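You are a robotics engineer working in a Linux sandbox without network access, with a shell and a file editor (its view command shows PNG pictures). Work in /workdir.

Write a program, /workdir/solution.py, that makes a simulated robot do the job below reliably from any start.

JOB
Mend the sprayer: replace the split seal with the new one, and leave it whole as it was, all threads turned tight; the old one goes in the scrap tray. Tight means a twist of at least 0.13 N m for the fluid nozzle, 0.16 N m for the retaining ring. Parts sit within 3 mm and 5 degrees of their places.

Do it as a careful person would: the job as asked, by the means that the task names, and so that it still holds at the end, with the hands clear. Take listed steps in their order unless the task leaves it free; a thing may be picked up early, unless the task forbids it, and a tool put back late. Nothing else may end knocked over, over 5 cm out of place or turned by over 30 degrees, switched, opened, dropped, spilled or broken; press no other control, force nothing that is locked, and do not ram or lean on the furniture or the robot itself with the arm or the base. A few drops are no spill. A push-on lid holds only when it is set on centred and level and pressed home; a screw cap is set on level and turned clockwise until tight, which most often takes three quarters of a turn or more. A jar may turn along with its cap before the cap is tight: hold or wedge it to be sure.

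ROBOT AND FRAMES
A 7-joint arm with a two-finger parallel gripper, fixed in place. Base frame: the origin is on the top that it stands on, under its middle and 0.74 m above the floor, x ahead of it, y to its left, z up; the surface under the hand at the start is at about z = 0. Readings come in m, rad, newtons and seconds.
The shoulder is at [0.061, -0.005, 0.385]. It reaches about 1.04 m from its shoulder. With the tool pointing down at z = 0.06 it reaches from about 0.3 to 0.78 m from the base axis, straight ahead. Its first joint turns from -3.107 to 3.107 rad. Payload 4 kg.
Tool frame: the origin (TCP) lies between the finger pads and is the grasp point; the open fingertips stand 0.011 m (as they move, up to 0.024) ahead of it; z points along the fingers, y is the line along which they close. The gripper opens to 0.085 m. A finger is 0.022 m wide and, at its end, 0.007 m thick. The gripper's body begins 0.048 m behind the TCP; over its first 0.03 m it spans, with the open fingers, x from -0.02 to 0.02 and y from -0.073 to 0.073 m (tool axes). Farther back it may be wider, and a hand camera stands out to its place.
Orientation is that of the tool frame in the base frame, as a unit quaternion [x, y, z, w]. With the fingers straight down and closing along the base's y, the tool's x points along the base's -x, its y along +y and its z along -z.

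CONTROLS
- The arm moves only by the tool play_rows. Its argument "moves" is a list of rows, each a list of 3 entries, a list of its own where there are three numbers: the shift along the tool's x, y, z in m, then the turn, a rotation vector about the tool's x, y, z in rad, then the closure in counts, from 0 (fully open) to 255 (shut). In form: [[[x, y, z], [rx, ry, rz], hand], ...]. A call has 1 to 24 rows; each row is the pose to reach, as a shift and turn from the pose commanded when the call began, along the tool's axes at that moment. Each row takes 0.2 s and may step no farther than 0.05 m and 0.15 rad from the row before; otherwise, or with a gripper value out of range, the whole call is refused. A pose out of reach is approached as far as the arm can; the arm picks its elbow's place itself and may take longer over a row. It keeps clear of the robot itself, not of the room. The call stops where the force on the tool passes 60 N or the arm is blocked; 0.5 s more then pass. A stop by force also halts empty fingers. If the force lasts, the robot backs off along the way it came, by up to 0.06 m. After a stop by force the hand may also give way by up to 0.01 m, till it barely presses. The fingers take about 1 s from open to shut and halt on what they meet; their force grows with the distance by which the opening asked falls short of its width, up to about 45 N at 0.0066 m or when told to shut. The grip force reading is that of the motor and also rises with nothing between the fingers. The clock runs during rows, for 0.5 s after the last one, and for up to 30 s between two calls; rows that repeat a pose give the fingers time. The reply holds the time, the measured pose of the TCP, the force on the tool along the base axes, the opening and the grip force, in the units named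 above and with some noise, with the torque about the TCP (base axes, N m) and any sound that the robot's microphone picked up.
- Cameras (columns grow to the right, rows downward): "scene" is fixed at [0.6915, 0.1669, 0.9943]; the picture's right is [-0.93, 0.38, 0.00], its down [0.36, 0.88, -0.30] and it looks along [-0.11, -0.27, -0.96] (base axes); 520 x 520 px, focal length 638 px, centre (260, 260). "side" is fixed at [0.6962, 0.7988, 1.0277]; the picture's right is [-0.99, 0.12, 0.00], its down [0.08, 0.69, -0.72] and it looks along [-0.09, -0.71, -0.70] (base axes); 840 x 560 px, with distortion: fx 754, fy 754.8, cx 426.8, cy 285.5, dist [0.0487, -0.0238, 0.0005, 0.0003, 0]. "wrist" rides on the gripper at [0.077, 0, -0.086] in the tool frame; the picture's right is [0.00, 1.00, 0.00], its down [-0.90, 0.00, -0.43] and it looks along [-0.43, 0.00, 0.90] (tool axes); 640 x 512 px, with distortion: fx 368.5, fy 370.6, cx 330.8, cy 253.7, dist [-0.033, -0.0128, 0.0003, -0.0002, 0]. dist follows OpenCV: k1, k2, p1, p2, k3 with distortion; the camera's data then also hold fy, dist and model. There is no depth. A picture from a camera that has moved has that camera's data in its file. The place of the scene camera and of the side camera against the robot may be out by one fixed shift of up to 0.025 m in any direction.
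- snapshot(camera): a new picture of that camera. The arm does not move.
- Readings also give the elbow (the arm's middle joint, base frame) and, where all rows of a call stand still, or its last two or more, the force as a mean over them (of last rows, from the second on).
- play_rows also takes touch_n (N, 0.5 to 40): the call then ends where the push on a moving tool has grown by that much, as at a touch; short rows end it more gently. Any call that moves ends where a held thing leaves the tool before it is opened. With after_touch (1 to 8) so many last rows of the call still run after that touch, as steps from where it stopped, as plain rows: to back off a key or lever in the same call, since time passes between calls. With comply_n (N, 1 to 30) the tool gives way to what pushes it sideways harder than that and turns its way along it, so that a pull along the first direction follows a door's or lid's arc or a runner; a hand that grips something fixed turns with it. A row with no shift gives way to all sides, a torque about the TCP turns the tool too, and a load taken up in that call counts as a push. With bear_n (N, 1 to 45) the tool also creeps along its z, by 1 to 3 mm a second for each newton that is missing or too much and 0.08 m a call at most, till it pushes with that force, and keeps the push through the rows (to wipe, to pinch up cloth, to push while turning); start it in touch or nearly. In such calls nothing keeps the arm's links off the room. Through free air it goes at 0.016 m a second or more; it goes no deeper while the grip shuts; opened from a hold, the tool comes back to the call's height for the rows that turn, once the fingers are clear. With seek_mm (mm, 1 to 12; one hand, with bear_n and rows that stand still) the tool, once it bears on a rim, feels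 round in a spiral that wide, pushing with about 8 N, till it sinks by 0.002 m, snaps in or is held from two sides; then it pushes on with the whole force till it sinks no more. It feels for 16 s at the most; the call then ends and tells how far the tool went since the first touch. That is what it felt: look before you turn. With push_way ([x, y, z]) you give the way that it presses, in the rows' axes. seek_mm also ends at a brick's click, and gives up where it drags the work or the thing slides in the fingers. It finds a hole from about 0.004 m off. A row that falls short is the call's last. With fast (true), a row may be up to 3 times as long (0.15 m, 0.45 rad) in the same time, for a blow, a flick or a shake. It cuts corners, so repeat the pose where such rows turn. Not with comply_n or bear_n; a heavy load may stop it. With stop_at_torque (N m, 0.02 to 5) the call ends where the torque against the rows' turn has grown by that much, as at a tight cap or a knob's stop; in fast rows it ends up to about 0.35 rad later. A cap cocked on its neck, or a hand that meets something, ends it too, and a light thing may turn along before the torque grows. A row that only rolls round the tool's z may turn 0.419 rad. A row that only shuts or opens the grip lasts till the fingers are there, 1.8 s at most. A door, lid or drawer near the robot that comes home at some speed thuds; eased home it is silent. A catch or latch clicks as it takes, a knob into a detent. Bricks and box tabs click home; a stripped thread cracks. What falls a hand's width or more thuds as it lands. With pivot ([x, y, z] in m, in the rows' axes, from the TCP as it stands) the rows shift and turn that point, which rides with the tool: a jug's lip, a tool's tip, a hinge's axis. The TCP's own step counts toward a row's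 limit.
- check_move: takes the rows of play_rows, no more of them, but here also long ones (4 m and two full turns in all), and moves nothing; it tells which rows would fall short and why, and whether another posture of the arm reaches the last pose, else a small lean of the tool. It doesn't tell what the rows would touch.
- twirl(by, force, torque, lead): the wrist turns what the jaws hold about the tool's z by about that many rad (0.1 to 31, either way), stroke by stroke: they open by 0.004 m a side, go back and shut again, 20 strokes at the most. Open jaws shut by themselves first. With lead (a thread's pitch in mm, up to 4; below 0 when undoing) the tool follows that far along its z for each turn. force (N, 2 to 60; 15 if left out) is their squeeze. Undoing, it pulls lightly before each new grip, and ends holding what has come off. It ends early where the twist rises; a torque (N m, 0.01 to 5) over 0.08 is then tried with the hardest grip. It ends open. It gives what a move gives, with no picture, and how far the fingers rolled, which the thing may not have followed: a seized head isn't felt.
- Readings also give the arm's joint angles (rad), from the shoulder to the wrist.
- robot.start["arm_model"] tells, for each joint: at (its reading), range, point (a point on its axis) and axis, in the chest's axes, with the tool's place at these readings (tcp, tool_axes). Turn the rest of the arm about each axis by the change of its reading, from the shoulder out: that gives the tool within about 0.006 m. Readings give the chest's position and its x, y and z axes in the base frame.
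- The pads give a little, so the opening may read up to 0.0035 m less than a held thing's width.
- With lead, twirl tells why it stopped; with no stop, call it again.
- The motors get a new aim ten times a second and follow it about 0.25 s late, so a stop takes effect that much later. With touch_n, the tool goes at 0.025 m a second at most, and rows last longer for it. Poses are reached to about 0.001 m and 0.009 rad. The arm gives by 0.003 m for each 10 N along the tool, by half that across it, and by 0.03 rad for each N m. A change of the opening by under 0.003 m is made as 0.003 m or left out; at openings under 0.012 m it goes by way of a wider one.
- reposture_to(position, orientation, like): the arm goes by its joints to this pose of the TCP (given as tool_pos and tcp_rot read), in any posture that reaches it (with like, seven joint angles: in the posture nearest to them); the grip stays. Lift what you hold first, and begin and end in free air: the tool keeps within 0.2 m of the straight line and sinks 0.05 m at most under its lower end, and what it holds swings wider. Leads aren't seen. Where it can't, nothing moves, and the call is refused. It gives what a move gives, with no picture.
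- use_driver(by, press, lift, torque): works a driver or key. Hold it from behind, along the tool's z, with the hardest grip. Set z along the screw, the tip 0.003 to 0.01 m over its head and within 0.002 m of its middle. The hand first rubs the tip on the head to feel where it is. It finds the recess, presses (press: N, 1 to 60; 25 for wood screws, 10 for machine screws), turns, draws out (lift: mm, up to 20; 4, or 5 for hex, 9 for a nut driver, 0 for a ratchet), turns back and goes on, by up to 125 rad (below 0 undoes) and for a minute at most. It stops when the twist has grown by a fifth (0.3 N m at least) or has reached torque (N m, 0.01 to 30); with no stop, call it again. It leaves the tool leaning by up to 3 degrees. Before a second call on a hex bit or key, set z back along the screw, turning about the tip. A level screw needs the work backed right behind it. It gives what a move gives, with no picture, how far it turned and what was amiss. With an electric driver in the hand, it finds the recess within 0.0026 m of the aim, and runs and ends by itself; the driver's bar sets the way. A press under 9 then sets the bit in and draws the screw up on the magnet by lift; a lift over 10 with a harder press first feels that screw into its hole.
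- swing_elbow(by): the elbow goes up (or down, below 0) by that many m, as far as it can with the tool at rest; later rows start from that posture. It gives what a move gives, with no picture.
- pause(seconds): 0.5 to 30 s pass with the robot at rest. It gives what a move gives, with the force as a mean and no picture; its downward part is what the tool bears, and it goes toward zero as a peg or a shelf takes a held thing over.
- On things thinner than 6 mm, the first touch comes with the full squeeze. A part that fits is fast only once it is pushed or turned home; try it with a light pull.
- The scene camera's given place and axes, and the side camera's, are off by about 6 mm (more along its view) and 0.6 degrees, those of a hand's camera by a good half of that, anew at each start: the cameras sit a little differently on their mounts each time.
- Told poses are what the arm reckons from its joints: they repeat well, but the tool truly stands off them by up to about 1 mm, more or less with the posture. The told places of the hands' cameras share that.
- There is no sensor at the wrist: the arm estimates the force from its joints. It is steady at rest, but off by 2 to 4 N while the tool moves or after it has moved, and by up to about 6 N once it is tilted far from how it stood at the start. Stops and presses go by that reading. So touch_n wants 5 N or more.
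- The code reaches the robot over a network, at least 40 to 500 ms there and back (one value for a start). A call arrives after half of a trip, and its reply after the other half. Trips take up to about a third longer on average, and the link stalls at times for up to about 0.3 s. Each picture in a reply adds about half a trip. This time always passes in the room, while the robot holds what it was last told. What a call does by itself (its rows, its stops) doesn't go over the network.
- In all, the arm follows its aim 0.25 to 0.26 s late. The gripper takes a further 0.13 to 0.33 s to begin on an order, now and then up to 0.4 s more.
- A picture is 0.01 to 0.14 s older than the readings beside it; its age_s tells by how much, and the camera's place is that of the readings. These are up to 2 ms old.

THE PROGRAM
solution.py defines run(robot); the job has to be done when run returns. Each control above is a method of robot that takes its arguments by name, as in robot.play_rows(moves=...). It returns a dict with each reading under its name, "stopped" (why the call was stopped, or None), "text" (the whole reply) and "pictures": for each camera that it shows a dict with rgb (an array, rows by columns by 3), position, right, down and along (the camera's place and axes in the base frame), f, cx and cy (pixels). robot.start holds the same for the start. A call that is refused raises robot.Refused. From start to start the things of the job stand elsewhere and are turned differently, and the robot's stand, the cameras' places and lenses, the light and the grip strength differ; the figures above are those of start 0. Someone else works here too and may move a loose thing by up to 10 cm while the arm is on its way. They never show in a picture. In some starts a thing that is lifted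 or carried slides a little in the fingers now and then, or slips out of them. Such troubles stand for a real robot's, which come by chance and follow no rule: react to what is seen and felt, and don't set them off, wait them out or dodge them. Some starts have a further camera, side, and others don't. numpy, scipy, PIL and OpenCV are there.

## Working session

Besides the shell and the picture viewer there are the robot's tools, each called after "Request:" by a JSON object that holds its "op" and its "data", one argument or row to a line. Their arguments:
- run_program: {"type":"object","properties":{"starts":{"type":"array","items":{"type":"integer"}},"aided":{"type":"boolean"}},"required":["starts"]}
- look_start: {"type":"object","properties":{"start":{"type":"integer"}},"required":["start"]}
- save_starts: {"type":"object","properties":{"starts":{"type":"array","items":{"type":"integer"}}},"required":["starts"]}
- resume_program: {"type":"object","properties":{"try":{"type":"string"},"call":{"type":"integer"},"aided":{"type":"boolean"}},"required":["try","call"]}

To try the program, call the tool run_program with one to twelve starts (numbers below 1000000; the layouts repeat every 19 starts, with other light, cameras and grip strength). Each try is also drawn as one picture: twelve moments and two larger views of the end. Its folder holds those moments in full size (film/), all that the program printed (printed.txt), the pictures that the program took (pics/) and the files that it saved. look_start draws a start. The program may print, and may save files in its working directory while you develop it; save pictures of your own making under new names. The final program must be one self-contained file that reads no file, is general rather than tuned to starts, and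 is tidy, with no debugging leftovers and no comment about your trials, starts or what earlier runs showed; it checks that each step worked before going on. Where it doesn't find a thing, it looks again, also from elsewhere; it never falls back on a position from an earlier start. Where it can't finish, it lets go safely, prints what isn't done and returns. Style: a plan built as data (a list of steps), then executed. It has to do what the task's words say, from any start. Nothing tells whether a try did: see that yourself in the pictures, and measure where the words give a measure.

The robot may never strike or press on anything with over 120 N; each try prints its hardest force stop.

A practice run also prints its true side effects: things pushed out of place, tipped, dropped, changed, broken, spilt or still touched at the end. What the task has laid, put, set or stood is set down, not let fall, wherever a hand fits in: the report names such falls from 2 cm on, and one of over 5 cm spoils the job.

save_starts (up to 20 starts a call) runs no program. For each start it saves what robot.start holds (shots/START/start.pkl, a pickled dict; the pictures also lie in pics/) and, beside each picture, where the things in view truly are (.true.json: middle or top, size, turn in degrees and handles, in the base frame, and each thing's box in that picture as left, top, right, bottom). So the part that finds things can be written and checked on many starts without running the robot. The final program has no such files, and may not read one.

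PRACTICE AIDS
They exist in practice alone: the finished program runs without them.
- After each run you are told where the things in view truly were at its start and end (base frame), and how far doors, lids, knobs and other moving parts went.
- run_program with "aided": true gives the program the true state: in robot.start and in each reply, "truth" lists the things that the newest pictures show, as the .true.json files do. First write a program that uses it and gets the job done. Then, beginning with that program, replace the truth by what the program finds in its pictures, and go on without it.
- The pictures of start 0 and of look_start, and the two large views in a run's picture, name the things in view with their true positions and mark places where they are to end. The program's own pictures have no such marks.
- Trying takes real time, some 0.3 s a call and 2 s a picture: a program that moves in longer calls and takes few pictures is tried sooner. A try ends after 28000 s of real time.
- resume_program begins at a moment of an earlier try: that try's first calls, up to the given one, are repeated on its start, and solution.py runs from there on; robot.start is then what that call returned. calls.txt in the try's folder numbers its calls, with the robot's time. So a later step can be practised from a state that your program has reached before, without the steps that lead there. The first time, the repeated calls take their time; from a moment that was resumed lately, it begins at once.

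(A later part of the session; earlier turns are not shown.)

```bash
cd /workdir && ls && cat build.sh && cat src/00_head.py src/10_view.py src/20_find.py
```

```text
M0.pkl
M1.pkl
M2.pkl
M3.pkl
MF.pkl
__pycache__
base.py
build.sh
cal1.py
cal2.py
cal3.py
cal4.py
col1.py
data.py
dev.py
ed.py
ends.py
ex1.py
ex2.py
ex3.py
ex4.py
ex5.py
ex6.py
ex7.py
ex8.py
exa.py
exb.py
f1.py
f2.py
f3.py
f4.py
f5.py
f6.py
geo.py
horn.py
lg.py
mont.py
off.py
old_view.py
par1.py
pics
runs
shots
show.py
solution.py
src
src_016
start0
t1.py
t2.py
t3.py
t4.py
t5.py
t6.py
t7.py
t8.py
t9.py
top.py
v
vis0.py
#!/bin/bash
# usage: build.sh [dev files...]
cd /workdir; cat src/*.py "$@" > solution.py; python -c "import ast;ast.parse(open('solution.py').read())"; wc -l solution.py
"""Mend the spray gun: strip its head, scrap the split seal and rebuild it on the new one.

Things are found by fitting their outlines to the edges in the wrist camera's pictures.
Lengths are in m and angles in rad, but for the tables that are given with mm().
"""

import itertools
from dataclasses import dataclass, replace
from functools import cached_property
from operator import itemgetter
from typing import NamedTuple

import cv2
import numpy as np
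from scipy.ndimage import distance_transform_edt, gaussian_filter1d
from scipy.spatial.transform import Rotation as Rot


class Setback(Exception):
    """A step did not work out; it may be tried again."""


# ---------------------------------------------------------------- geometry

UP = np.array([0.0, 0.0, 1.0])
LEVEL = np.eye(3)[:2]
UPRIGHT = Rot.identity()


def mm(*values):
    return np.array(values, float) / 1000


def wrap(angle, period=2 * np.pi):
    return (angle + period / 2) % period - period / 2


def way(angle):
    """The level unit vector at this angle, or one for each of several."""
    return np.stack([np.cos(angle), np.sin(angle), 0 * angle], -1)


def spin(angle):
    return Rot.from_rotvec(angle * UP)


def apart(a, b):
    """The level distance between places."""
    return np.linalg.norm((a - b)[..., :2], axis=-1)


def lattice(*axes):
    return np.stack(np.meshgrid(*axes, indexing="ij"), -1).reshape(-1, len(axes))


def circle(radius, z, middle=0.0):
    """Points and tangents of a level circle."""
    ways = way(np.linspace(0, 2 * np.pi, max(16, int(radius * 5000)), endpoint=False))
    return middle + ways * radius + z * UP, np.cross(UP, ways)


def line(start, end, gap=0.0015):
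    """Points and tangents of a straight line."""
    length = np.linalg.norm(end - start)
    count = max(2, int(length / gap))
    shares = (np.arange(count)[:, None] + 0.5) / count
    return start + shares * (end - start), np.tile((end - start) / length, (count, 1))


def join(outlines):
    return tuple(np.concatenate(each) for each in zip(*outlines))


# ---------------------------------------------------------------- the things

# A colour is three ranges, each against the bench top: lightness, blue over red, and green.
BENCH_TOP = ((-0.6, 0.4), (-0.15, 0.19), (-0.07, 0.07))
SURELY_BENCH = ((-0.6, 0.4), (-0.15, 0.11), (-0.07, 0.07))
TRAY_RED = ((-1.3, 0.3), (-1.0, 0.0), (-0.6, -0.12))
STAND_GREEN = ((-1.0, -0.05), (0.05, 0.65), (0.045, 0.25))


@dataclass(frozen=True, eq=False)
class Part:
    """A round part of the gun's head; its place is the middle of its underside."""

    name: str
    section: np.ndarray  # (radius, height) of the corners of its cut, the outer wall first
    rims: np.ndarray     # (radius, height) of its edges, the plainest from above first
    face: np.ndarray     # (radius, height) of a circle on which its colour shows
    colour: tuple
    plain: float         # the contrast from which its outline counts as seen
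    width: float         # between the pads
    hold: float          # height of the TCP over its underside
    seat: float          # height of its underside on the gun
    entry: float         # height of what it has to pass over to get there
    rests: tuple         # (tilt in degrees, height of its place) of the other ways it can lie
    ribs: int = 0        # how many show on its outer wall
    pitch: float = 0.0
    tight: float = 0.0   # the twist in N m that its thread has to bear

    @cached_property
    def solid(self):
        """Its cut as a picture with four cells to the mm."""
        cut = np.zeros((160, 120), np.uint8)
        cv2.fillPoly(cut, [np.int32(self.section * 4000 + [0, 8])], 1)
        return cv2.erode(cut, np.ones((3, 3), np.uint8))

    def hides(self, points, eye):
        """Which of these points, in its own frame, it hides from the eye."""
        rays = (eye - points) / np.linalg.norm(eye - points, axis=1, keepdims=True)
        along = np.arange(0.0015, 0.06, 0.0007)[:, None]
        x, y, z = (points[:, None] + rays[:, None] * along).T * 4000
        cells = np.clip(z + 8, 0, 159).astype(int), np.clip(np.hypot(x, y), 0, 119).astype(int)
        return self.solid[cells].any(0)

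    def outline(self, eye, turn=UPRIGHT, ribs=0):
        """Its edges as they show to an eye at this offset from its place."""
        eye = turn.inv().apply(eye)
        edges = [circle(*rim) for rim in self.rims]
        edges += [line(*(r * way(2 * np.pi * k / ribs) + z * UP for r, z in self.section[:2]))
                  for k in range(ribs)]
        for (r0, z0), (r1, z1) in zip(self.section, self.section[1:]):
            flare = r0 + (r1 - r0) * (eye[2] - z0) / (z1 - z0) if z1 > z0 else np.inf
            for side in (1, -1) if abs(flare) < 0.5 * np.hypot(*eye[:2]) else ():
                out = way(np.arctan2(eye[1], eye[0]) + side * np.arccos(flare / np.hypot(*eye[:2])))
                edges.append(line(r0 * out + z0 * UP, r1 * out + z1 * UP))
        points, tangents = join(edges)
        shown = ~self.hides(points, eye)
        return turn.apply(points[shown]), turn.apply(tangents[shown])


RING = Part(
    "retaining ring",
    section=mm((21.3, 0), (21.3, 32.4), (14.4, 32.4), (14.4, 30), (18.5, 30), (18.5, 0)),
    rims=mm((21.1, 32.4), (14.35, 32.4), (21.3, -0.5)), face=mm(18, 32.4),
    colour=((-1.3, 0.6), (0.5, 1.8), (-0.1, 0.25)), plain=0.58,
    width=0.0445, hold=0.033, seat=0.0904, entry=0.146,
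    rests=((90, 0.0213), (180, 0.0324)), pitch=0.0015, tight=0.16)
CAP = Part(
    "air cap",
    section=mm((14, 3), (14, 19), (12, 22), (0, 22), (0, 20), (10, 12), (10, 0), (16.5, 0),
               (16.5, 3)),
    rims=mm((13.85, 18.7), (2.8, 22), (11.9, 22), (16.5, 1.3)), face=mm(5, 22),
    colour=((-1.3, 0.7), (-0.95, 0.1), (0.09, 0.4)), plain=0.52,
    width=0.0275, hold=0.0275, seat=0.1147, entry=0.137,
    rests=((99, 0.0168), (124, 0.0222), (180, 0.0308)))
NOZZLE = Part(
    "fluid nozzle",
    section=mm((9.6, 0), (9.6, 7.5), (9.4, 10.7), (3.6, 17.3), (1.4, 21.7), (0, 21.7), (0, 9),
               (5.2, 9), (5.2, 0)),
    rims=mm((9.6, 10.7), (1.55, 21.7), (9.4, 0)), face=mm(7, 14),
    colour=((-0.6, 0.5), (0.08, 0.5), (-0.08, 0.08)), plain=0.46,
    width=0.0188, hold=0.026, seat=0.115, entry=0.124,
    rests=((90, 0.0095), (127, 0.0138)), ribs=24, pitch=0.00125, tight=0.13)
BAFFLE = Part(
    "air baffle",
    section=mm((16, 0), (16, 8.7), (5.3, 8.7), (5.3, 0)),
    rims=mm((15.85, 8.6), (5.3, 8.2), (15.7, 0.4)), face=mm(8.5, 8.7),
    colour=((-1.8, -0.3), (0.12, 0.6), (-0.09, 0.09)), plain=0.58,
    width=0.0316, hold=0.026, seat=0.1062, entry=0.124, rests=((90, 0.016),))
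NEW_SEAL = Part(
    "new seal",
    section=mm((15.4, 0), (15.4, 8), (5.2, 8), (5.2, 0)),
    rims=mm((15.4, 7.8), (5.1, 7.4), (15.3, 0.2)), face=mm(10, 8),
    colour=((-0.15, 0.8), (0.17, 0.55), (-0.09, 0.09)), plain=0.55,
    width=0.0307, hold=0.0255, seat=0.098, entry=0.124, rests=((90, 0.0154),))
OLD_SEAL = replace(NEW_SEAL, name="split seal",
                   colour=((-1.1, 0.0), (-0.5, 0.1), (-0.06, 0.12)))

THREAD = 6 * np.pi  # both threads take three turns
TRAY_FLOOR, TRAY_RIM, TRAY_SIZE = 0.004, 0.026, (0.10, 0.13)

# The gun's frame lies on the bench under its head, with x toward its handle.
GUN_BOXES = mm(((-23, 23), (-23, 23), (0, 146)), ((-56, 0), (-11, 11), (50, 80)),
               ((-12, 12), (-38, 0), (0, 70)), ((0, 160), (-35, 35), (0, 80)),
               ((20, 150), (-56, 56), (0, 10)), ((85, 105), (0, 62), (0, 50)))
STAND_TOP = lattice(mm(45, 55, 65, 110, 120), mm(-48, -40, 40, 48), mm(6))
STAND_EDGES = join(
    [circle(0.0039, 0.0094, mm(x, y, 0)) for x in (33, 136.9) for y in (-42.9, 42.9)]
    + [line(mm(20, y, 5.2), mm(150, y, 5.2), 0.006) for y in (-54.9, 54.9)]
    + [line(mm(x, 20 * side, 5.2), mm(x, 50 * side, 5.2), 0.005)
       for x in (19.7, 150) for side in (1, -1)])
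HEAD_EDGES = join([circle(*rim) for rim in mm((21.3, 122.8), (2.85, 136.7), (1.67, 136.7))])


def horn_edges():
    """Points and tangents on the cap's two horns, and the normals of the faces meeting there."""
    foot, top = lattice(mm(22), mm(-3.7, 3.7), mm(5.5, 12.1)), \
        lattice(mm(30.8), mm(-3.8, 3.8), mm(9.1, 11.8))
    edges = []
    for side in (1, -1):
        corners = np.r_[foot, top][:, ::-1] * [side, side, 1]
        for first, bit in itertools.product(range(8), (1, 2, 4)):
            if not first & bit:
                points, tangents = line(corners[first], corners[first + bit], 0.001)
                normals = []
                for other in {1, 2, 4} - {bit}:
                    a, b, c, d = corners[np.arange(8) & other == first & other]
                    normal = np.cross(d - a, c - b)
                    normals.append(normal * np.sign(normal @ (a - corners.mean(0))))
                edges.append((points, tangents, np.tile(normals, (len(points), 1, 1))))
    return join(edges)


HORN_EDGES, HORN_WIDTH = horn_edges(), 0.0075


# ---------------------------------------------------------------- the hand

WIDE_OPEN = 0.085
HAND_BOXES = mm(((-40, 40), (-40, 40), (-200, -78)), ((40, 100), (-20, 20), (-120, -75)),
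                ((40, 90), (-50, 50), (-170, -125)), ((-62, -30), (-25, 25), (-120, -75)),
                ((-48, 48), (-55, 55), (-350, -200)))


def tip_reach(opening):
    """How far the fingertips stand ahead of the TCP."""
    return np.sqrt(0.0565 ** 2 - (opening / 2 - 0.0055) ** 2) - 0.0317


def finger_boxes(opening):
    """Boxes in the tool frame that hold the fingers and the gripper's body."""
    half, tip = 500 * opening, 1000 * tip_reach(opening)
    right = mm(((-11.8, 11.8), (half - 0.6, half + 9), (-20, tip + 0.8)),
               ((-11.8, 11.8), (half, half + 18), (-30, tip - 12)),
               ((-18, 18), (half, half + 32), (-45, tip - 36)),
               ((-20, 20), (0, 73), (-78, -47)))
    return np.r_[right, right * [[1], [-1], [1]]]


def pad_edges():
    """The edges of the wide open pads that face the wrist camera, in the tool frame."""
    ends = mm(((10.4, 44.4, -23.7), (10.4, 44.4, 6.5)), ((10.4, 49.6, -23.7), (10.4, 49.6, 6.5)),
              ((10.4, 45.4, -25.7), (10.4, 48.6, -25.7)), ((10.4, 45.4, 8.5), (10.4, 48.6, 8.5)),
              ((-11.45, 42.9, -21.7), (-11.45, 42.9, 6.8)), ((-6.5, 42.9, 11.8), (5.4, 42.9, 11.8)))
    return join(line(a, b, min(0.002, np.linalg.norm(b - a) / 8))
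                for a, b in np.r_[ends, ends * [1, -1, 1]])


PAD_EDGES = pad_edges()


# ---------------------------------------------------------------- pictures

def sample(image, px):
    """Bilinear look-up of an image at pixel positions of any shape (..., 2)."""
    flat = np.asarray(px, np.float32).reshape(-1, 2)
    rows = len(flat) // 1024 + 1
    grid = np.zeros((rows * 1024, 2), np.float32)
    grid[:len(flat)] = flat
    got = cv2.remap(image, grid.reshape(rows, 1024, 2), None, cv2.INTER_LINEAR)
    return got.reshape(rows * 1024, -1)[:len(flat)].reshape(px.shape[:-1] + image.shape[2:])


def slopes(image):
    """The gradients along the columns and the rows."""
    return [cv2.Sobel(image, cv2.CV_32F, *order, scale=0.125) for order in ((1, 0), (0, 1))]


def told_pose(picture):
    axes = np.stack([picture[key] for key in ("right", "down", "along")], 1)
    return np.array(picture["position"], float), Rot.from_matrix(axes)


class Rig(NamedTuple):
    """How the wrist camera's told pose relates to the tool, and how far it is out."""

    place: np.ndarray                # as told, in the tool frame
    turn: Rot
    drift: np.ndarray = np.zeros(3)  # what all its told places are out by, in the base frame
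    mount: np.ndarray = np.zeros(6)  # shift and turn to the true camera, in its own axes


class View:
    """A picture with its camera. With a rig, it also knows where the hand was."""

    def __init__(self, picture, rig=None, opening=None, bench_tint=None):
        self.rgb = np.ascontiguousarray(picture["rgb"])
        self.focal = np.array([picture["f"], picture.get("fy", picture["f"])], float)
        self.centre = np.array([picture["cx"], picture["cy"]], float)
        self.dist = np.array(picture.get("dist", np.zeros(5)), float)
        self.told_place, self.told_turn = told_pose(picture)
        if rig:
            self.told_place -= rig.drift
            self.hand_turn = self.told_turn * rig.turn.inv()
            self.hand_place = self.told_place - self.hand_turn.apply(rig.place)
        self.set_mount(rig.mount if rig else np.zeros(6))
        self.clear = np.zeros(self.rgb.shape[:2], np.float32)
        self.clear[3:-3, 3:-3] = 1
        for box in finger_boxes(opening) if opening is not None else ():
            px = self.pixel(self.hand_place + self.hand_turn.apply(lattice(*box)))
            cv2.fillConvexPoly(self.clear, cv2.convexHull(np.int32(np.round(px))), 0)
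        self.log = np.log(cv2.GaussianBlur(self.rgb.astype(np.float32), (0, 0), 0.8) + 16)
        self.slopes = slopes(self.log)
        self.tint = self.log @ np.float32([[1 / 3, -1, -0.5], [1 / 3, 0, 1], [1 / 3, 1, -0.5]])
        self.usual_tint = np.median(self.tint[self.clear > 0][::5], 0)
        self.tint -= self.usual_tint if bench_tint is None else bench_tint

    def set_mount(self, mount):
        told_axes = self.told_turn.as_matrix()
        self.place = self.told_place + told_axes @ mount[:3]
        self.axes = told_axes @ cv2.Rodrigues(np.array(mount[3:], float))[0]

    def pixel(self, points):
        local = (points - self.place) @ self.axes
        xy = np.clip(local[..., :2] / np.maximum(local[..., 2:], 1e-3), -1.3, 1.3)
        k1, k2, p1, p2, k3 = self.dist
        x, y = xy[..., 0], xy[..., 1]
        r2 = x * x + y * y
        bend = 1 + r2 * (k1 + r2 * (k2 + r2 * k3))
        bent = np.stack([x * bend + 2 * p1 * x * y + p2 * (r2 + 2 * x * x),
                         y * bend + 2 * p2 * x * y + p1 * (r2 + 2 * y * y)], -1)
        return bent * self.focal + self.centre

    def level_grid(self, z):
        """A square of points at height z round the middle of the view, and their spacing."""
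        height, along = self.place[2] - z, self.axes[:, 2]
        gap = min(0.6, 1.2 * height) / 320
        steps = np.arange(-320, 321) * gap
        middle = self.place - along * height / min(along[2], -0.5)
        return np.stack(np.meshgrid(middle[0] + steps, middle[1] + steps, z), -1)[:, :, 0], gap

    def sees(self, points):
        return sample(self.clear, self.pixel(points)) > 0.99

    def shows(self, points, colour):
        """Which of these points are in sight and have this colour."""
        px = self.pixel(points)
        low, high = np.transpose(colour)
        tint = sample(self.tint, px)
        return ((tint > low) & (tint < high)).all(-1) & (sample(self.clear, px) > 0.99)

    def share(self, points, colour):
        """The share of those points in sight that have this colour or lie in glare."""
        points = points[self.sees(points)]
        glare = sample(self.rgb, self.pixel(points)).max(-1) > 248
        return (self.shows(points, colour) | glare).sum() / max(len(points), 1)

    def trace(self, points, tangents):
        """The pixels and unit normals of an outline."""
        px = self.pixel(points)
        ahead = self.pixel(points + 1e-4 * tangents) - px
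        ahead /= np.linalg.norm(ahead, axis=-1, keepdims=True) + 1e-12
        return px, np.stack([ahead[..., 1], -ahead[..., 0]], -1)

    def contrast(self, px, normal):
        """How strong an edge with this normal is at these pixels, from 0 to 1."""
        gx, gy = (sample(slope, px) for slope in self.slopes)
        nx, ny = normal[..., :1], normal[..., 1:]
        across = np.linalg.norm(gx * nx + gy * ny, axis=-1)
        along = np.linalg.norm(gx * ny - gy * nx, axis=-1)
        strength = np.maximum(across - 0.5 * along, 0)
        return strength / (strength + 0.06) * (sample(self.clear, px) > 0.99)

    def best_shift(self, points, tangents, shifts):
        """Which of these shifts lays an outline best on the picture's edges."""
        scores = self.contrast(*self.trace(points + shifts[:, None], tangents)).mean(1)
        return shifts[scores.argmax()]

    def edges_near(self, px, normal, reach):
        """The strongest edge within reach pixels along each normal, with its weight."""
        steps = np.arange(-reach, reach + 0.01, 0.25)
        got = self.contrast(px[:, None] + steps[:, None] * normal[:, None], normal[:, None])
        best = np.argmax(got * (1 - 0.15 * (steps / reach) ** 2), 1)
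        inner = np.clip(best, 1, len(steps) - 2)
        a, b, c = (got[np.arange(len(px)), inner + k] for k in (-1, 0, 1))
        shift = steps[inner] + 0.25 * np.clip(0.5 * (c - a) / (2 * b - a - c + 1e-6), -2, 2)
        return px + shift[:, None] * normal, b * ((best == inner) & (a > 0) & (c > 0))


def fit_edges(trace, views, start, spread, reaches=(2, 1.5, 1.5)):
    """Move parameters till the traced outlines lie on edges in all views.

    trace(parameters) gives pixels and normals for each view; spread is how far each
    parameter may plausibly lie from its start. Returns the parameters and, for each view,
    the mean contrast along the outline where it is in sight.
    """
    start, spread = np.array(start, float), np.array(spread, float)
    step, units = np.zeros(len(start)), np.eye(len(start))

    def pixels(at):
        return np.concatenate([px for px, _ in trace(start + at * spread)])

    for reach in reaches:
        lines = trace(start + step * spread)
        px, normal = join(lines)
        goal, weight = join(view.edges_near(*each, reach) for view, each in zip(views, lines))
        miss = ((px - goal) * normal).sum(1)
        slope = np.stack([((pixels(step + 0.01 * e) - px) * normal).sum(1) / 0.01 for e in units])
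        change = np.zeros(len(step))
        for _ in range(6):
            weighted = slope * weight ** 2 / (1 + ((miss + change @ slope) / 0.5) ** 2)
            change = -np.linalg.solve(weighted @ slope.T + units, weighted @ miss + step)
        step += change
    best = start + step * spread
    return best, [view.contrast(px, normal).sum() / max(sample(view.clear, px).sum(), len(px) / 2)
                  for view, (px, normal) in zip(views, trace(best))]


# ---------------------------------------------------------------- finding things in a view

class Sighting(NamedTuple):
    place: np.ndarray
    turn: Rot = UPRIGHT
    score: float = 1.0


def best_first(sightings):
    return sorted(sightings, key=lambda sighting: -sighting.score)


def fit_part(view, part, place, reach, ways=LEVEL, turn=UPRIGHT):
    """Where a part shows best, within reach of a place along the given ways."""
    points, tangents = part.outline(view.place - place, turn)
    count = int(reach * view.focal[0] / np.linalg.norm(view.place - place) / 1.3) + 1
    shifts = lattice(*[np.linspace(-reach, reach, 2 * count + 1)] * len(ways)) @ ways
    start = place + view.best_shift(points[::2] + place, tangents[::2], shifts)
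    shift, (score,) = fit_edges(lambda s: [view.trace(points + start + s @ ways, tangents)],
                                [view], np.zeros(len(ways)), np.full(len(ways), 0.002))
    return Sighting(start + shift @ ways, turn, score)


def is_seen(view, part, fit):
    """Whether a fit has the part's outline and its colour."""
    face = circle(*part.face, fit.place)[0]
    return fit.score > part.plain and view.share(face, part.colour) > 0.4


def peaks(image, radius, count):
    """The indices of an image's highest local maxima, the highest first."""
    size = 2 * int(radius) + 1
    tops = np.argwhere((image == cv2.dilate(image, np.ones((size, size)))) & (image > 0))
    return [tuple(top) for top in tops[np.argsort(-image[tuple(tops.T)])[:count]]]


def upright_sightings(view, part, z, ground=None):
    """Where the part is seen standing at height z on ground of this colour, the best first."""
    radius, height = part.rims[0]
    grid, gap = view.level_grid(z + height)
    gx, gy = slopes(sample(view.log, view.pixel(grid)))
    energy = (gx * gx + gy * gy).sum(-1)
    weight = view.sees(grid) / (energy + 0.04 * np.sqrt(energy) + 1e-9)
    steps = np.arange(-int(radius / gap) - 4, int(radius / gap) + 5)
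    x, y = np.meshgrid(steps, steps)
    band = np.exp(-0.5 * (np.hypot(x, y) - radius / gap) ** 2)
    band /= band.sum() * (x * x + y * y + 1e-9)
    roundness = (cv2.filter2D((gx * gx - gy * gy).sum(-1) * weight, -1, band * (x * x - y * y))
                 + cv2.filter2D((gx * gy).sum(-1) * weight, -1, band * 4 * x * y))
    coloured = cv2.blur(np.float32(view.shows(grid, part.colour)), (len(steps),) * 2) > 0.05
    tops = [grid[top] for top in peaks(roundness * coloured, radius / gap, 25)]
    if ground:
        tops = [top for top in tops
                if view.share(circle(part.section[:, 0].max() + 0.008, 0, top)[0], ground) > 0.55]
    fits = [fit_part(view, part, top - height * UP, 0.007) for top in tops[:6]]
    return best_first(fit for fit in fits if is_seen(view, part, fit))


def lump_sightings(view, part, z):
    """Where something of about the part's size and colour lies at height z, in whatever way."""
    radius = part.section[:, 0].max()
    grid, gap = view.level_grid(z + radius)
    edgy = np.linalg.norm(np.dstack(slopes(sample(view.log, view.pixel(grid)))), axis=-1)
    edgy = np.float32(np.minimum(edgy / gap, 100) * view.sees(grid))
    size = 0.8 * radius / gap
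    (xx, xy), (_, yy) = (slopes(slope) for slope in slopes(cv2.GaussianBlur(edgy, (0, 0), size)))
    lumps = -(xx + yy + np.hypot(xx - yy, 2 * xy)) * size ** 2
    found = []
    for top in peaks(lumps * (lumps > 20), 2 * radius / gap, 40):
        inside, outside = (circle(size, 0, grid[top])[0] for size in (0.7 * radius, radius + 0.018))
        if (view.sees(outside).mean() > 0.75 and view.share(outside, BENCH_TOP) > 0.55
                and view.share(inside, part.colour) > 0.1):
            found.append(Sighting(grid[top] - radius * UP, score=lumps[top]))
    return found


def fit_lying(views, part, foot):
    """How a part lies near a place; the sighting's place is under the middle of its wall."""
    model = replace(part, rims=part.section[part.section[:, 0] > 0])
    steps = np.arange(-0.4 * part.width, 0.4 * part.width, 0.001)
    feet = foot + lattice(steps, steps) @ LEVEL

    def outlines(turn, height):
        offset = height * UP - turn.apply(part.section[1, 1] / 2 * UP) * [1, 1, 0]
        ribs = part.ribs if height else 0
        shown = [model.outline(view.place - foot - offset, turn, ribs) for view in views]
        return [(view, points + offset, tangents) for view, (points, tangents) in zip(views, shown)]

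    def rough(turn, height):
        scores = sum(view.contrast(*view.trace(feet[:, None] + points[::3], tangents[::3])).mean(1)
                     for view, points, tangents in outlines(turn, height))
        return Sighting(feet[scores.argmax()], turn, scores.max())

    def fine(fit, height):
        edges = outlines(fit.turn, height)

        def trace(at):
            place, turn = fit.place + at[:2] @ LEVEL, spin(at[2])
            return [view.trace(place + turn.apply(points), turn.apply(tangents))
                    for view, points, tangents in edges]

        at, scores = fit_edges(trace, views, np.zeros(3), [0.002, 0.002, 0.1], (3, 2, 1.5))
        doubt = 0.05 * (height == 0)  # plain circles fit a little on anything
        return Sighting(fit.place + at[:2] @ LEVEL, spin(at[2]) * fit.turn, np.mean(scores) - doubt)

    fits = []
    for tilt, height in ((0, 0.0), *part.rests):
        turns = [Rot.from_euler("ZY", [yaw, tilt], degrees=True)
                 for yaw in range(0, 360, 12 if tilt % 180 else 360)]
        fits += [fine(fit, height) for fit in best_first(rough(turn, height) for turn in turns)[:3]]
    return best_first(fits)[0]


def gun_sightings(view):
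    """Where a blue ring is seen at the head's height with a green stand beside it."""
    found = []
    yaws = np.radians(np.arange(0, 360, 2))
    for ring in upright_sightings(view, RING, RING.seat):
        foot = ring.place - RING.seat * UP
        green = [view.shows(foot + spin(yaw).apply(STAND_TOP), STAND_GREEN).mean() for yaw in yaws]
        green = gaussian_filter1d(green, 3, mode="wrap")
        if green.max() > 0.35:
            found.append(Sighting(foot, spin(yaws[green.argmax()]), ring.score * green.max()))
    return best_first(found)


def tray_sightings(view, z):
    """The red patches that might be the tray; the score is how much of one is in sight."""
    grid, gap = view.level_grid(z + TRAY_RIM / 2)
    red = cv2.morphologyEx(np.uint8(view.shows(grid, TRAY_RED)), cv2.MORPH_OPEN, np.ones((5, 5)))
    found = []
    for contour in cv2.findContours(red, cv2.RETR_EXTERNAL, cv2.CHAIN_APPROX_SIMPLE)[0]:
        (column, row), size, _ = cv2.minAreaRect(contour)
        shares = np.sort(size) * gap / TRAY_SIZE
        if cv2.contourArea(contour) * gap ** 2 > 0.002 and shares.max() < 1.4:
            middle = grid[0, 0] + [column * gap, row * gap, TRAY_FLOOR - TRAY_RIM / 2]
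            found.append(Sighting(middle, score=shares.min()))
    return best_first(found)


def horn_yaw(views, place):
    """The direction of the horns of the cap at this place, but for half a turn."""
    points, tangents, normals = HORN_EDGES
    yaws = np.radians(np.arange(0, 180, 0.5))
    scores = np.zeros(len(yaws))
    for view, (k, yaw) in itertools.product(views, enumerate(yaws)):
        turn = spin(yaw)
        rays = turn.inv().apply(view.place - place) - points
        shown = ((normals * rays[:, None]).sum(-1) > 0).any(1)
        edges = view.trace(place + turn.apply(points[shown]), turn.apply(tangents[shown]))
        scores[k] += view.contrast(*edges).mean()
    return yaws[gaussian_filter1d(scores, 4, mode="wrap").argmax()]


# ---------------------------------------------------------------- calibrating the wrist camera

MOUNT_SPREAD = [0.003] * 3 + [0.005] * 3


def trace_pads(view):
    points, tangents = PAD_EDGES
    turn = view.hand_turn
    return view.trace(view.hand_place + turn.apply(points), turn.apply(tangents))


def rig_from_pads(picture, reading):
    """A first calibration from one picture of the open fingers."""
    place, turn = told_pose(picture)
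    back = Rot.from_quat(reading["tcp_rot"]).inv()
    rig = Rig(back.apply(place - reading["tool_pos"]), back * turn)
    view = View(picture, rig)
    points, tangents = (view.hand_turn.apply(each) for each in PAD_EDGES)
    across, along = np.arange(-9, 9.1, 0.75), np.arange(-16, 16.1, 2)
    shifts = turn.apply(lattice(across, across, along) / 1000)
    shift = view.best_shift(view.hand_place + points[::2], tangents[::2], shifts)

    def trace(mount):
        view.set_mount(mount)
        return [trace_pads(view)]

    start = np.r_[-turn.inv().apply(shift), 0, 0, 0]
    mount, (score,) = fit_edges(trace, [view], start, [0.003] * 3 + [0.001] * 3, (4, 3, 2, 1.5))
    if score < 0.6:
        raise Setback("the fingers don't show in the wrist picture")
    return rig._replace(mount=mount)


def calibrate(rig, shots, gun):
    """Fit the camera's mount and the gun together to (picture, reading) pairs from all round."""
    turns = Rot.from_quat([reading["tcp_rot"] for _, reading in shots])
    offsets = [told_pose(picture)[0] - reading["tool_pos"] for picture, reading in shots]
    terms = np.concatenate([np.c_[axes, LEVEL.T] for axes in turns.as_matrix()])
    fit = np.linalg.lstsq(terms, np.concatenate(offsets), rcond=None)[0]
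    told_turns = Rot.from_quat([told_pose(picture)[1].as_quat() for picture, _ in shots])
    rig = Rig(fit[:3], (turns.inv() * told_turns).mean(), fit[3:] @ LEVEL, rig.mount)
    views = [View(picture, rig, WIDE_OPEN) for picture, _ in shots]
    unmasked = [View(picture, rig) for picture, _ in shots]

    steps = np.arange(-0.006, 0.0061, 0.0005)
    place = np.median([view.best_shift(*HEAD_EDGES, gun.place + lattice(steps, steps) @ LEVEL)
                       for view in views], 0)

    def trace(values):
        for view in views + unmasked:
            view.set_mount(values[:6])
        points, tangents = (spin(values[9]).apply(each) for each in join([HEAD_EDGES, STAND_EDGES]))
        return ([view.trace(values[6:9] + points, tangents) for view in views]
                + [trace_pads(view) for view in unmasked])

    def score(values):
        return sum(view.contrast(*edges).mean() for view, edges in zip(views, trace(values)))

    yaws = gun.turn.as_rotvec()[2] + np.arange(-0.3, 0.3, 0.008)
    start = max((np.r_[rig.mount, place, yaw] for yaw in yaws), key=score)
    values, scores = fit_edges(trace, views + unmasked, start, MOUNT_SPREAD + [0.002] * 3 + [0.02],
                               (4, 4, 3, 2, 1.5, 1.5))
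    if min(scores) < 0.5:
        raise Setback("the gun's outline doesn't fit all pictures")
    return rig._replace(mount=values[:6]), Sighting(values[6:9], spin(values[9]), min(scores))
```

```bash
cd /workdir && cat src/30_arm.py src/40_bench.py
```

```text
# ---------------------------------------------------------------- moving the arm

SHOULDER = np.array([0.06, 0.0, 0.385])
UPPER_ARM, FOREARM, WRIST_TO_TCP = 0.421, 0.314, 0.31
WRIST_REACH, WRIST_BEND = (0.258, 0.70), 1.95
LOW, HIGH = 0.195, 0.34  # heights of travel: over the gun, and over everything
ROWS, STILL = 22, [[0, 0, 0], [0, 0, 0]]


def bearing(place):
    """The direction from the arm's first axis to a place."""
    return np.arctan2(place[1] - SHOULDER[1], place[0] - SHOULDER[0])


class Pose(NamedTuple):
    """The TCP's place, the direction of the tool's x, and how far the fingers lean that way."""

    place: np.ndarray
    heading: float
    lean: float = 0.0

    @property
    def turn(self):
        return Rot.from_euler("ZXY", [self.heading, np.pi, self.lean])

    def at(self, z):
        return self._replace(place=np.r_[self.place[:2], z])

    def upright(self, z):
        return self._replace(lean=0.0).at(z).within_reach()

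    def raised(self, by):
        return self.at(self.place[2] + by)

    @property
    def wrist(self):
        """The wrist's place, from the shoulder."""
        return self.place - self.turn.apply(WRIST_TO_TCP * UP) - SHOULDER

    def within_reach(self):
        """The same pose, shifted toward or away from the arm as far as it needs that."""
        wrist = self.wrist
        limits = np.sqrt(np.maximum(np.square(WRIST_REACH) - wrist[2] ** 2, 0.23 ** 2))
        share = np.clip(np.hypot(*wrist[:2]), *limits) / np.hypot(*wrist[:2])
        return self._replace(place=self.place + (share - 1) * wrist[:2] @ LEVEL)

    def is_in_reach(self):
        if apart(self.within_reach().place, self.place) > 1e-6:
            return False
        wrist, span = self.wrist, np.linalg.norm(self.wrist)
        slope = np.arcsin(wrist[2] / span) - np.arccos(
            (span ** 2 + FOREARM ** 2 - UPPER_ARM ** 2) / (2 * span * FOREARM))
        forearm = way(bearing(wrist + SHOULDER)) * np.cos(slope) + UP * np.sin(slope)
        return forearm @ self.turn.apply(UP) > np.cos(WRIST_BEND)


def facing(place, z, roll=0.0):
    """The upright pose at height z over a place, rolled by this much from its bearing."""
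    return Pose(place, bearing(place) + roll).at(z)


def arc(start, goal, step):
    """Poses in short steps from one pose to another, round the arm's first axis."""
    first, last = (np.array([apart(pose.place, SHOULDER), bearing(pose.place), pose.place[2],
                             pose.heading, pose.lean]) for pose in (start, goal))
    change = np.abs(last - first)
    length = np.linalg.norm(change[:3] * [1, max(first[0], last[0]), 1])
    count = int(max(length / step, change[3] / 0.13) + change[4] / 0.1) + 1
    poses = [Pose(SHOULDER + out * way(angle), heading, lean).at(z)
             for out, angle, z, heading, lean in np.linspace(first, last, count + 1)[1:]]
    return [pose.within_reach() for pose in poses] if change[4] > 0.05 else poses


class Arm:
    """The robot's controls, with moves in the base frame."""

    def __init__(self, robot):
        self.robot, self.reading, self.closure = robot, robot.start, 0
        self.aim = self.measured  # the commanded place and turn, as far as they are known

    @property
    def measured(self):
        return np.array(self.reading["tool_pos"]), Rot.from_quat(self.reading["tcp_rot"])

    @property
    def opening(self):
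        return self.reading["width"]

    @property
    def joints(self):
        return self.reading["joint angles"]

    @property
    def pose(self):
        place, turn = self.measured
        _, y, z = turn.as_matrix().T
        roughly = bearing(place) + self.joints[4] + self.joints[6]
        heading = roughly + wrap(np.arctan2(y[0], -y[1]) - roughly)
        return Pose(place, heading, np.arctan2(z @ way(heading), -z[2]))

    def call(self, control, may_stop=False, **arguments):
        """Use a control; returns why it stopped early, where that is allowed."""
        try:
            self.reading = getattr(self.robot, control)(**arguments)
        except self.robot.Refused as refusal:
            raise Setback(f"the robot refused: {refusal}") from refusal
        self.aim, stopped = self.measured, self.reading["stopped"]
        if stopped and (not may_stop or "left the tool" in stopped):
            raise Setback(stopped)
        return stopped

    def play(self, rows, may_stop=False, **guards):
        """Play (shift, turn) rows. The arm scatters round its aim, so that is kept track of."""
        place, turn = self.aim
        moves = [[np.asarray(shift).tolist(), np.asarray(rotation).tolist(), self.closure]
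                 for shift, rotation in rows]
        stopped = self.call("play_rows", may_stop or bool(guards), moves=moves, **guards)
        place, turn = place + turn.apply(moves[-1][0]), turn * Rot.from_rotvec(moves[-1][1])
        miss, tilt = self.aim[0] - place, (turn.inv() * self.aim[1]).as_rotvec()
        if not stopped and np.linalg.norm(miss) < 0.0025 and np.linalg.norm(tilt) < 0.03:
            self.aim = place + 0.3 * miss, turn * Rot.from_rotvec(0.3 * tilt)
        return stopped

    def move(self, goal, step=0.04, within=0.003, **guards):
        """Move to a pose; returns whether a guard ended the move."""
        for _ in range(6):
            poses, back = arc(self.pose, goal, step), self.aim[1].inv()
            rows = [(back.apply(pose.place - self.aim[0]), (back * pose.turn).as_rotvec())
                    for pose in poses[:ROWS]]
            if self.play(rows + rows[-1:], **guards):
                return True
            miss = np.linalg.norm(self.pose.place - goal.place)
            if len(poses) <= ROWS and (guards or miss < within):
                return False
        if miss > 0.003:
            raise Setback("the arm can't get to a pose")
        return False

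    def rise(self, z):
        """Go straight up to this height."""
        if z > self.pose.place[2] + 0.004:
            self.move(self.pose.at(z).within_reach(), 0.025)

    def stand_clear(self, z=LOW):
        """Go up over the gun, point the fingers straight down, and go on up to this height."""
        self.rise(LOW)
        if abs(self.pose.lean) > 0.05:
            self.move(self.pose.upright(self.pose.place[2]))
        self.rise(z)

    def lower(self, goal, step=0.002):
        """Go down to a pose till something is touched; returns how far above it that was."""
        self.move(goal, step, touch_n=6)
        return self.pose.place[2] - goal.place[2]

    def roll(self, angle, pitch=0.0, **guards):
        """Roll clockwise about the fingers' axis, following a thread of this pitch."""
        angles = np.linspace(0, angle, int(abs(angle) / 0.39) + 2)[1:]
        return self.play([(a * pitch / (2 * np.pi) * UP, a * UP) for a in angles], **guards)

    def open(self, width=WIDE_OPEN):
        self.closure = int(np.clip(255 * (1 - width / WIDE_OPEN), 0, 255))
        self.play([STILL], may_stop=True)

    def squeeze(self):
        self.open(0.0)

    def holds(self, width):
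        return self.closure == 255 and abs(self.opening - width) < 0.006

    def straighten(self):
        """Bring the elbow up over the line from the shoulder to the tool, and unwind the wrist."""
        self.stand_clear(0.39)
        pose = facing(self.pose.place, self.pose.place[2]).within_reach()
        self.call("reposture_to", position=pose.place.tolist(),
                  orientation=pose.turn.as_quat().tolist(),
                  like=[float(pose.heading), 0.6, 0, 1.3, 0, 1.24, 0])

    def ease_posture(self):
        if self.joints[5] < 0 or abs(self.joints[4]) > 1.8:
            self.straighten()
        elif abs(self.joints[2]) > 0.6:
            self.call("swing_elbow", True, by=0.3)

    def picture(self, camera="wrist"):
        return self.robot.snapshot(camera=camera)["pictures"][camera]


# ---------------------------------------------------------------- what stands where

TRAY = "scrap tray"
CELL, TALL = 0.01, 0.28  # of the bench's map; the height allowed for what isn't known
HOVER = 0.045  # the hand looks at a thing from this far over its grasp
GAPE = 0.02    # and is this much wider open than the thing
LEANS = np.radians([0, -8, 8, -16, 16, -24, 24, 32, 40, 48])
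LEAN_RANGE = (-0.7, 1.0)  # beyond it the camera or the wrist meets the bench
ROLLS = np.radians(np.arange(-150, 151, 15))


def hand_points(opening):
    """Points all through the hand and wrist, in the tool frame."""
    return np.concatenate([lattice(*[np.linspace(*span, 5) for span in box])
                           for box in np.r_[finger_boxes(opening), HAND_BOXES]])


def grasp_pose(part, place, heading, lean=0.0):
    """The pose in which the lowest bit of the pads holds a part that stands at this place."""
    turn, tip = Pose(place, heading, lean).turn, tip_reach(part.width)
    contact = turn.apply([-0.007 * np.clip(lean / 0.3, -1, 1), 0, tip - 0.004])
    depth = tip * np.cos(lean) + 0.011 * abs(np.sin(lean))
    return Pose(place - contact, heading, lean).at(place[2] + part.hold - tip + depth)


class Bench:
    """The gun, the last known places of the loose things, and a map of the bare bench top."""

    def __init__(self, gun):
        self.gun, self.level, self.places = gun, gun.place[2], {}
        self.fallen = set()  # the parts of which it isn't known where and how they lie
        self.cells = lattice(np.arange(-0.3, 1.2, CELL), np.arange(-1.1, 1.1, CELL), self.level)
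        self.cells = self.cells.reshape(-1, round(2.2 / CELL), 3)
        self.bare = np.zeros(self.cells.shape[:2], bool)
        self.low = self.gun_clearance(self.cells) < 0.02

    def seat(self, part):
        return self.gun.place + part.seat * UP

    def learn(self, view):
        """Add to the map what a view from high up shows."""
        def patches(colour):
            shown = np.uint8(view.shows(self.cells, colour))
            return cv2.morphologyEx(shown, cv2.MORPH_OPEN, np.ones((3, 3))) > 0

        self.bare |= patches(SURELY_BENCH)
        self.low |= patches(TRAY_RED)
        tall = cv2.morphologyEx(np.uint8(~self.bare & ~self.low), cv2.MORPH_OPEN, np.ones((9, 9)))
        self.to_tall = CELL * np.float32(distance_transform_edt(tall == 0)
                                         - distance_transform_edt(tall))
        self.to_cover = CELL * np.float32(distance_transform_edt(self.bare))

    def read(self, layer, points):
        return sample(layer, (points - self.cells[0, 0])[..., [1, 0]] / CELL)

    def gun_clearance(self, points):
        x, y, z = np.moveaxis((points - self.gun.place) @ self.gun.turn.as_matrix(), -1, 0)
        return np.min([np.max([x0 - x, x - x1, y0 - y, y - y1, z - top], 0)
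                       for (x0, x1), (y0, y1), (_, top) in GUN_BOXES], 0)

    def loose_clearance(self, points, but):
        """The distance of points from the loose things other than these."""
        gaps = [np.ones(points.shape[:-1])]
        for thing, place in self.places.items():
            radius, height = (0.08, TRAY_RIM) if thing is TRAY else thing.section.max(0)
            if thing not in but:
                gaps.append(np.maximum(apart(points, place) - radius,
                                       points[..., 2] - place[2] - height))
        return np.min(gaps, 0)

    def tall_clearance(self, points):
        return np.maximum(self.read(self.to_tall, points), points[..., 2] - TALL)

    def is_taken(self, points, part):
        """Whether something other than this part is known to be at any of these points."""
        others = self.loose_clearance(points, but=(part, TRAY))
        return np.minimum(self.gun_clearance(points), others).min() < 0.005

    def lookout(self, place):
        """The nearest place over which the hand is well away from all that is tall or unknown."""
        free = np.r_[self.cells[self.to_tall > 0.12], [self.gun.place]]
        return free[apart(free, place).argmin()]

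    def is_open(self, start, goal):
        """Whether the way between two poses leads past all that is tall."""
        points = hand_points(WIDE_OPEN)[::3]
        return all(self.tall_clearance(pose.place + pose.turn.apply(points)).min() > 0.015
                   for pose in arc(start, goal, 0.03))

    def costs(self, poses, opening, but=()):
        """The cost of each of these poses that the hand can come down to, with the pose."""
        points = hand_points(opening)
        for pose in poses:
            if pose.is_in_reach() and pose.at(LOW).is_in_reach():
                hand = pose.place + pose.turn.apply(points)
                to_gun, to_tall = self.gun_clearance(hand).min(), self.tall_clearance(hand).min()
                gap = min(to_gun, self.loose_clearance(hand, but).min())
                cramp = max(0.015 - gap, 0) + 0.2 * max(0.03 - to_tall, 0)
                roll, lean = abs(pose.heading - bearing(pose.place)), abs(pose.lean)
                if to_gun > -0.003 and to_tall > -0.03:
                    yield 150 * cramp + 0.1 * roll + (0.5 + lean * (1 + roll)) * (lean > 0), pose

    def grasps(self, part, place, leans, rolls, but=()):
        poses = (grasp_pose(part, place, bearing(place) + roll, lean)
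                 for lean, roll in itertools.product(leans, rolls))
        return self.costs(poses, part.width + GAPE, (part, *but))

    def approach(self, part, place, leans=LEANS, but=()):
        """The cost and pose of the best way to hold a part that stands at a place."""
        return min(self.grasps(part, place, leans, ROLLS, but), key=itemgetter(0),
                   default=(np.inf, None))

    def views_round(self, place):
        """Three poses for close looks at a place, from sides as far apart as there is room for."""
        poses = [facing(place, place[2] + 0.1, roll)._replace(lean=lean)
                 for lean, roll in itertools.product(LEANS, ROLLS)]
        choices = list(self.costs(poses, WIDE_OPEN))
        return [min(choices, key=lambda choice: choice[0] + abs(choice[1].heading - heading))[1]
                for heading in bearing(place) + np.array([2.1, 0, -2.1]) if choices]

    def righting(self, part, lie):
        """The pose to grip a lying part in, and the lean in which it is then most upright."""
        axis, choices = lie.turn.apply(UP), []
        rolls = wrap(np.arctan2(axis[1], axis[0]) - bearing(lie.place) + np.array([0, np.pi]))
        rolls = ROLLS if axis[2] < -0.99 else rolls[abs(rolls) < 2.7]
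        place = lie.place + (part.width / 2 - 0.006 + tip_reach(part.width) - part.hold) * UP
        for cost, pose in self.grasps(part, place, np.linspace(*LEAN_RANGE, 18), rolls):
            upright = pose.lean + np.arctan2(axis @ way(pose.heading), axis[2])
            lean = np.clip(upright, *LEAN_RANGE)
            choices.append((cost + 6 * abs(upright - lean), pose, lean))
        if not choices:
            raise Setback(f"the hand can't get at the fallen {part.name}")
        return min(choices, key=itemgetter(0))[1:]

    def free_spot(self, part, lean=0.0):
        """A bare place near the gun with room all round, and the pose to put a part there."""
        spots = self.cells[::2, ::2].reshape(-1, 3)
        out = apart(spots, SHOULDER)
        lacks = [0.04 - self.read(self.to_cover, spots), 0.13 - self.read(self.to_tall, spots),
                 0.075 - self.gun_clearance(spots), 0.075 - self.loose_clearance(spots, (part,)),
                 0.34 - out, out - 0.63]
        costs = apart(spots, self.gun.place) + 8 * np.maximum(lacks, 0).sum(0)
        best = np.argsort(costs)[:240:4] if lean else np.argsort(costs)[:3]
        choices = [(*self.approach(part, spots[k], [lean]), k) for k in best]
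        cost, pose, k = min(choices, key=lambda choice: choice[0] + 5 * costs[choice[2]])
        if pose is None:
            raise Setback(f"there is no room to put the {part.name} down")
        return spots[k], pose
```

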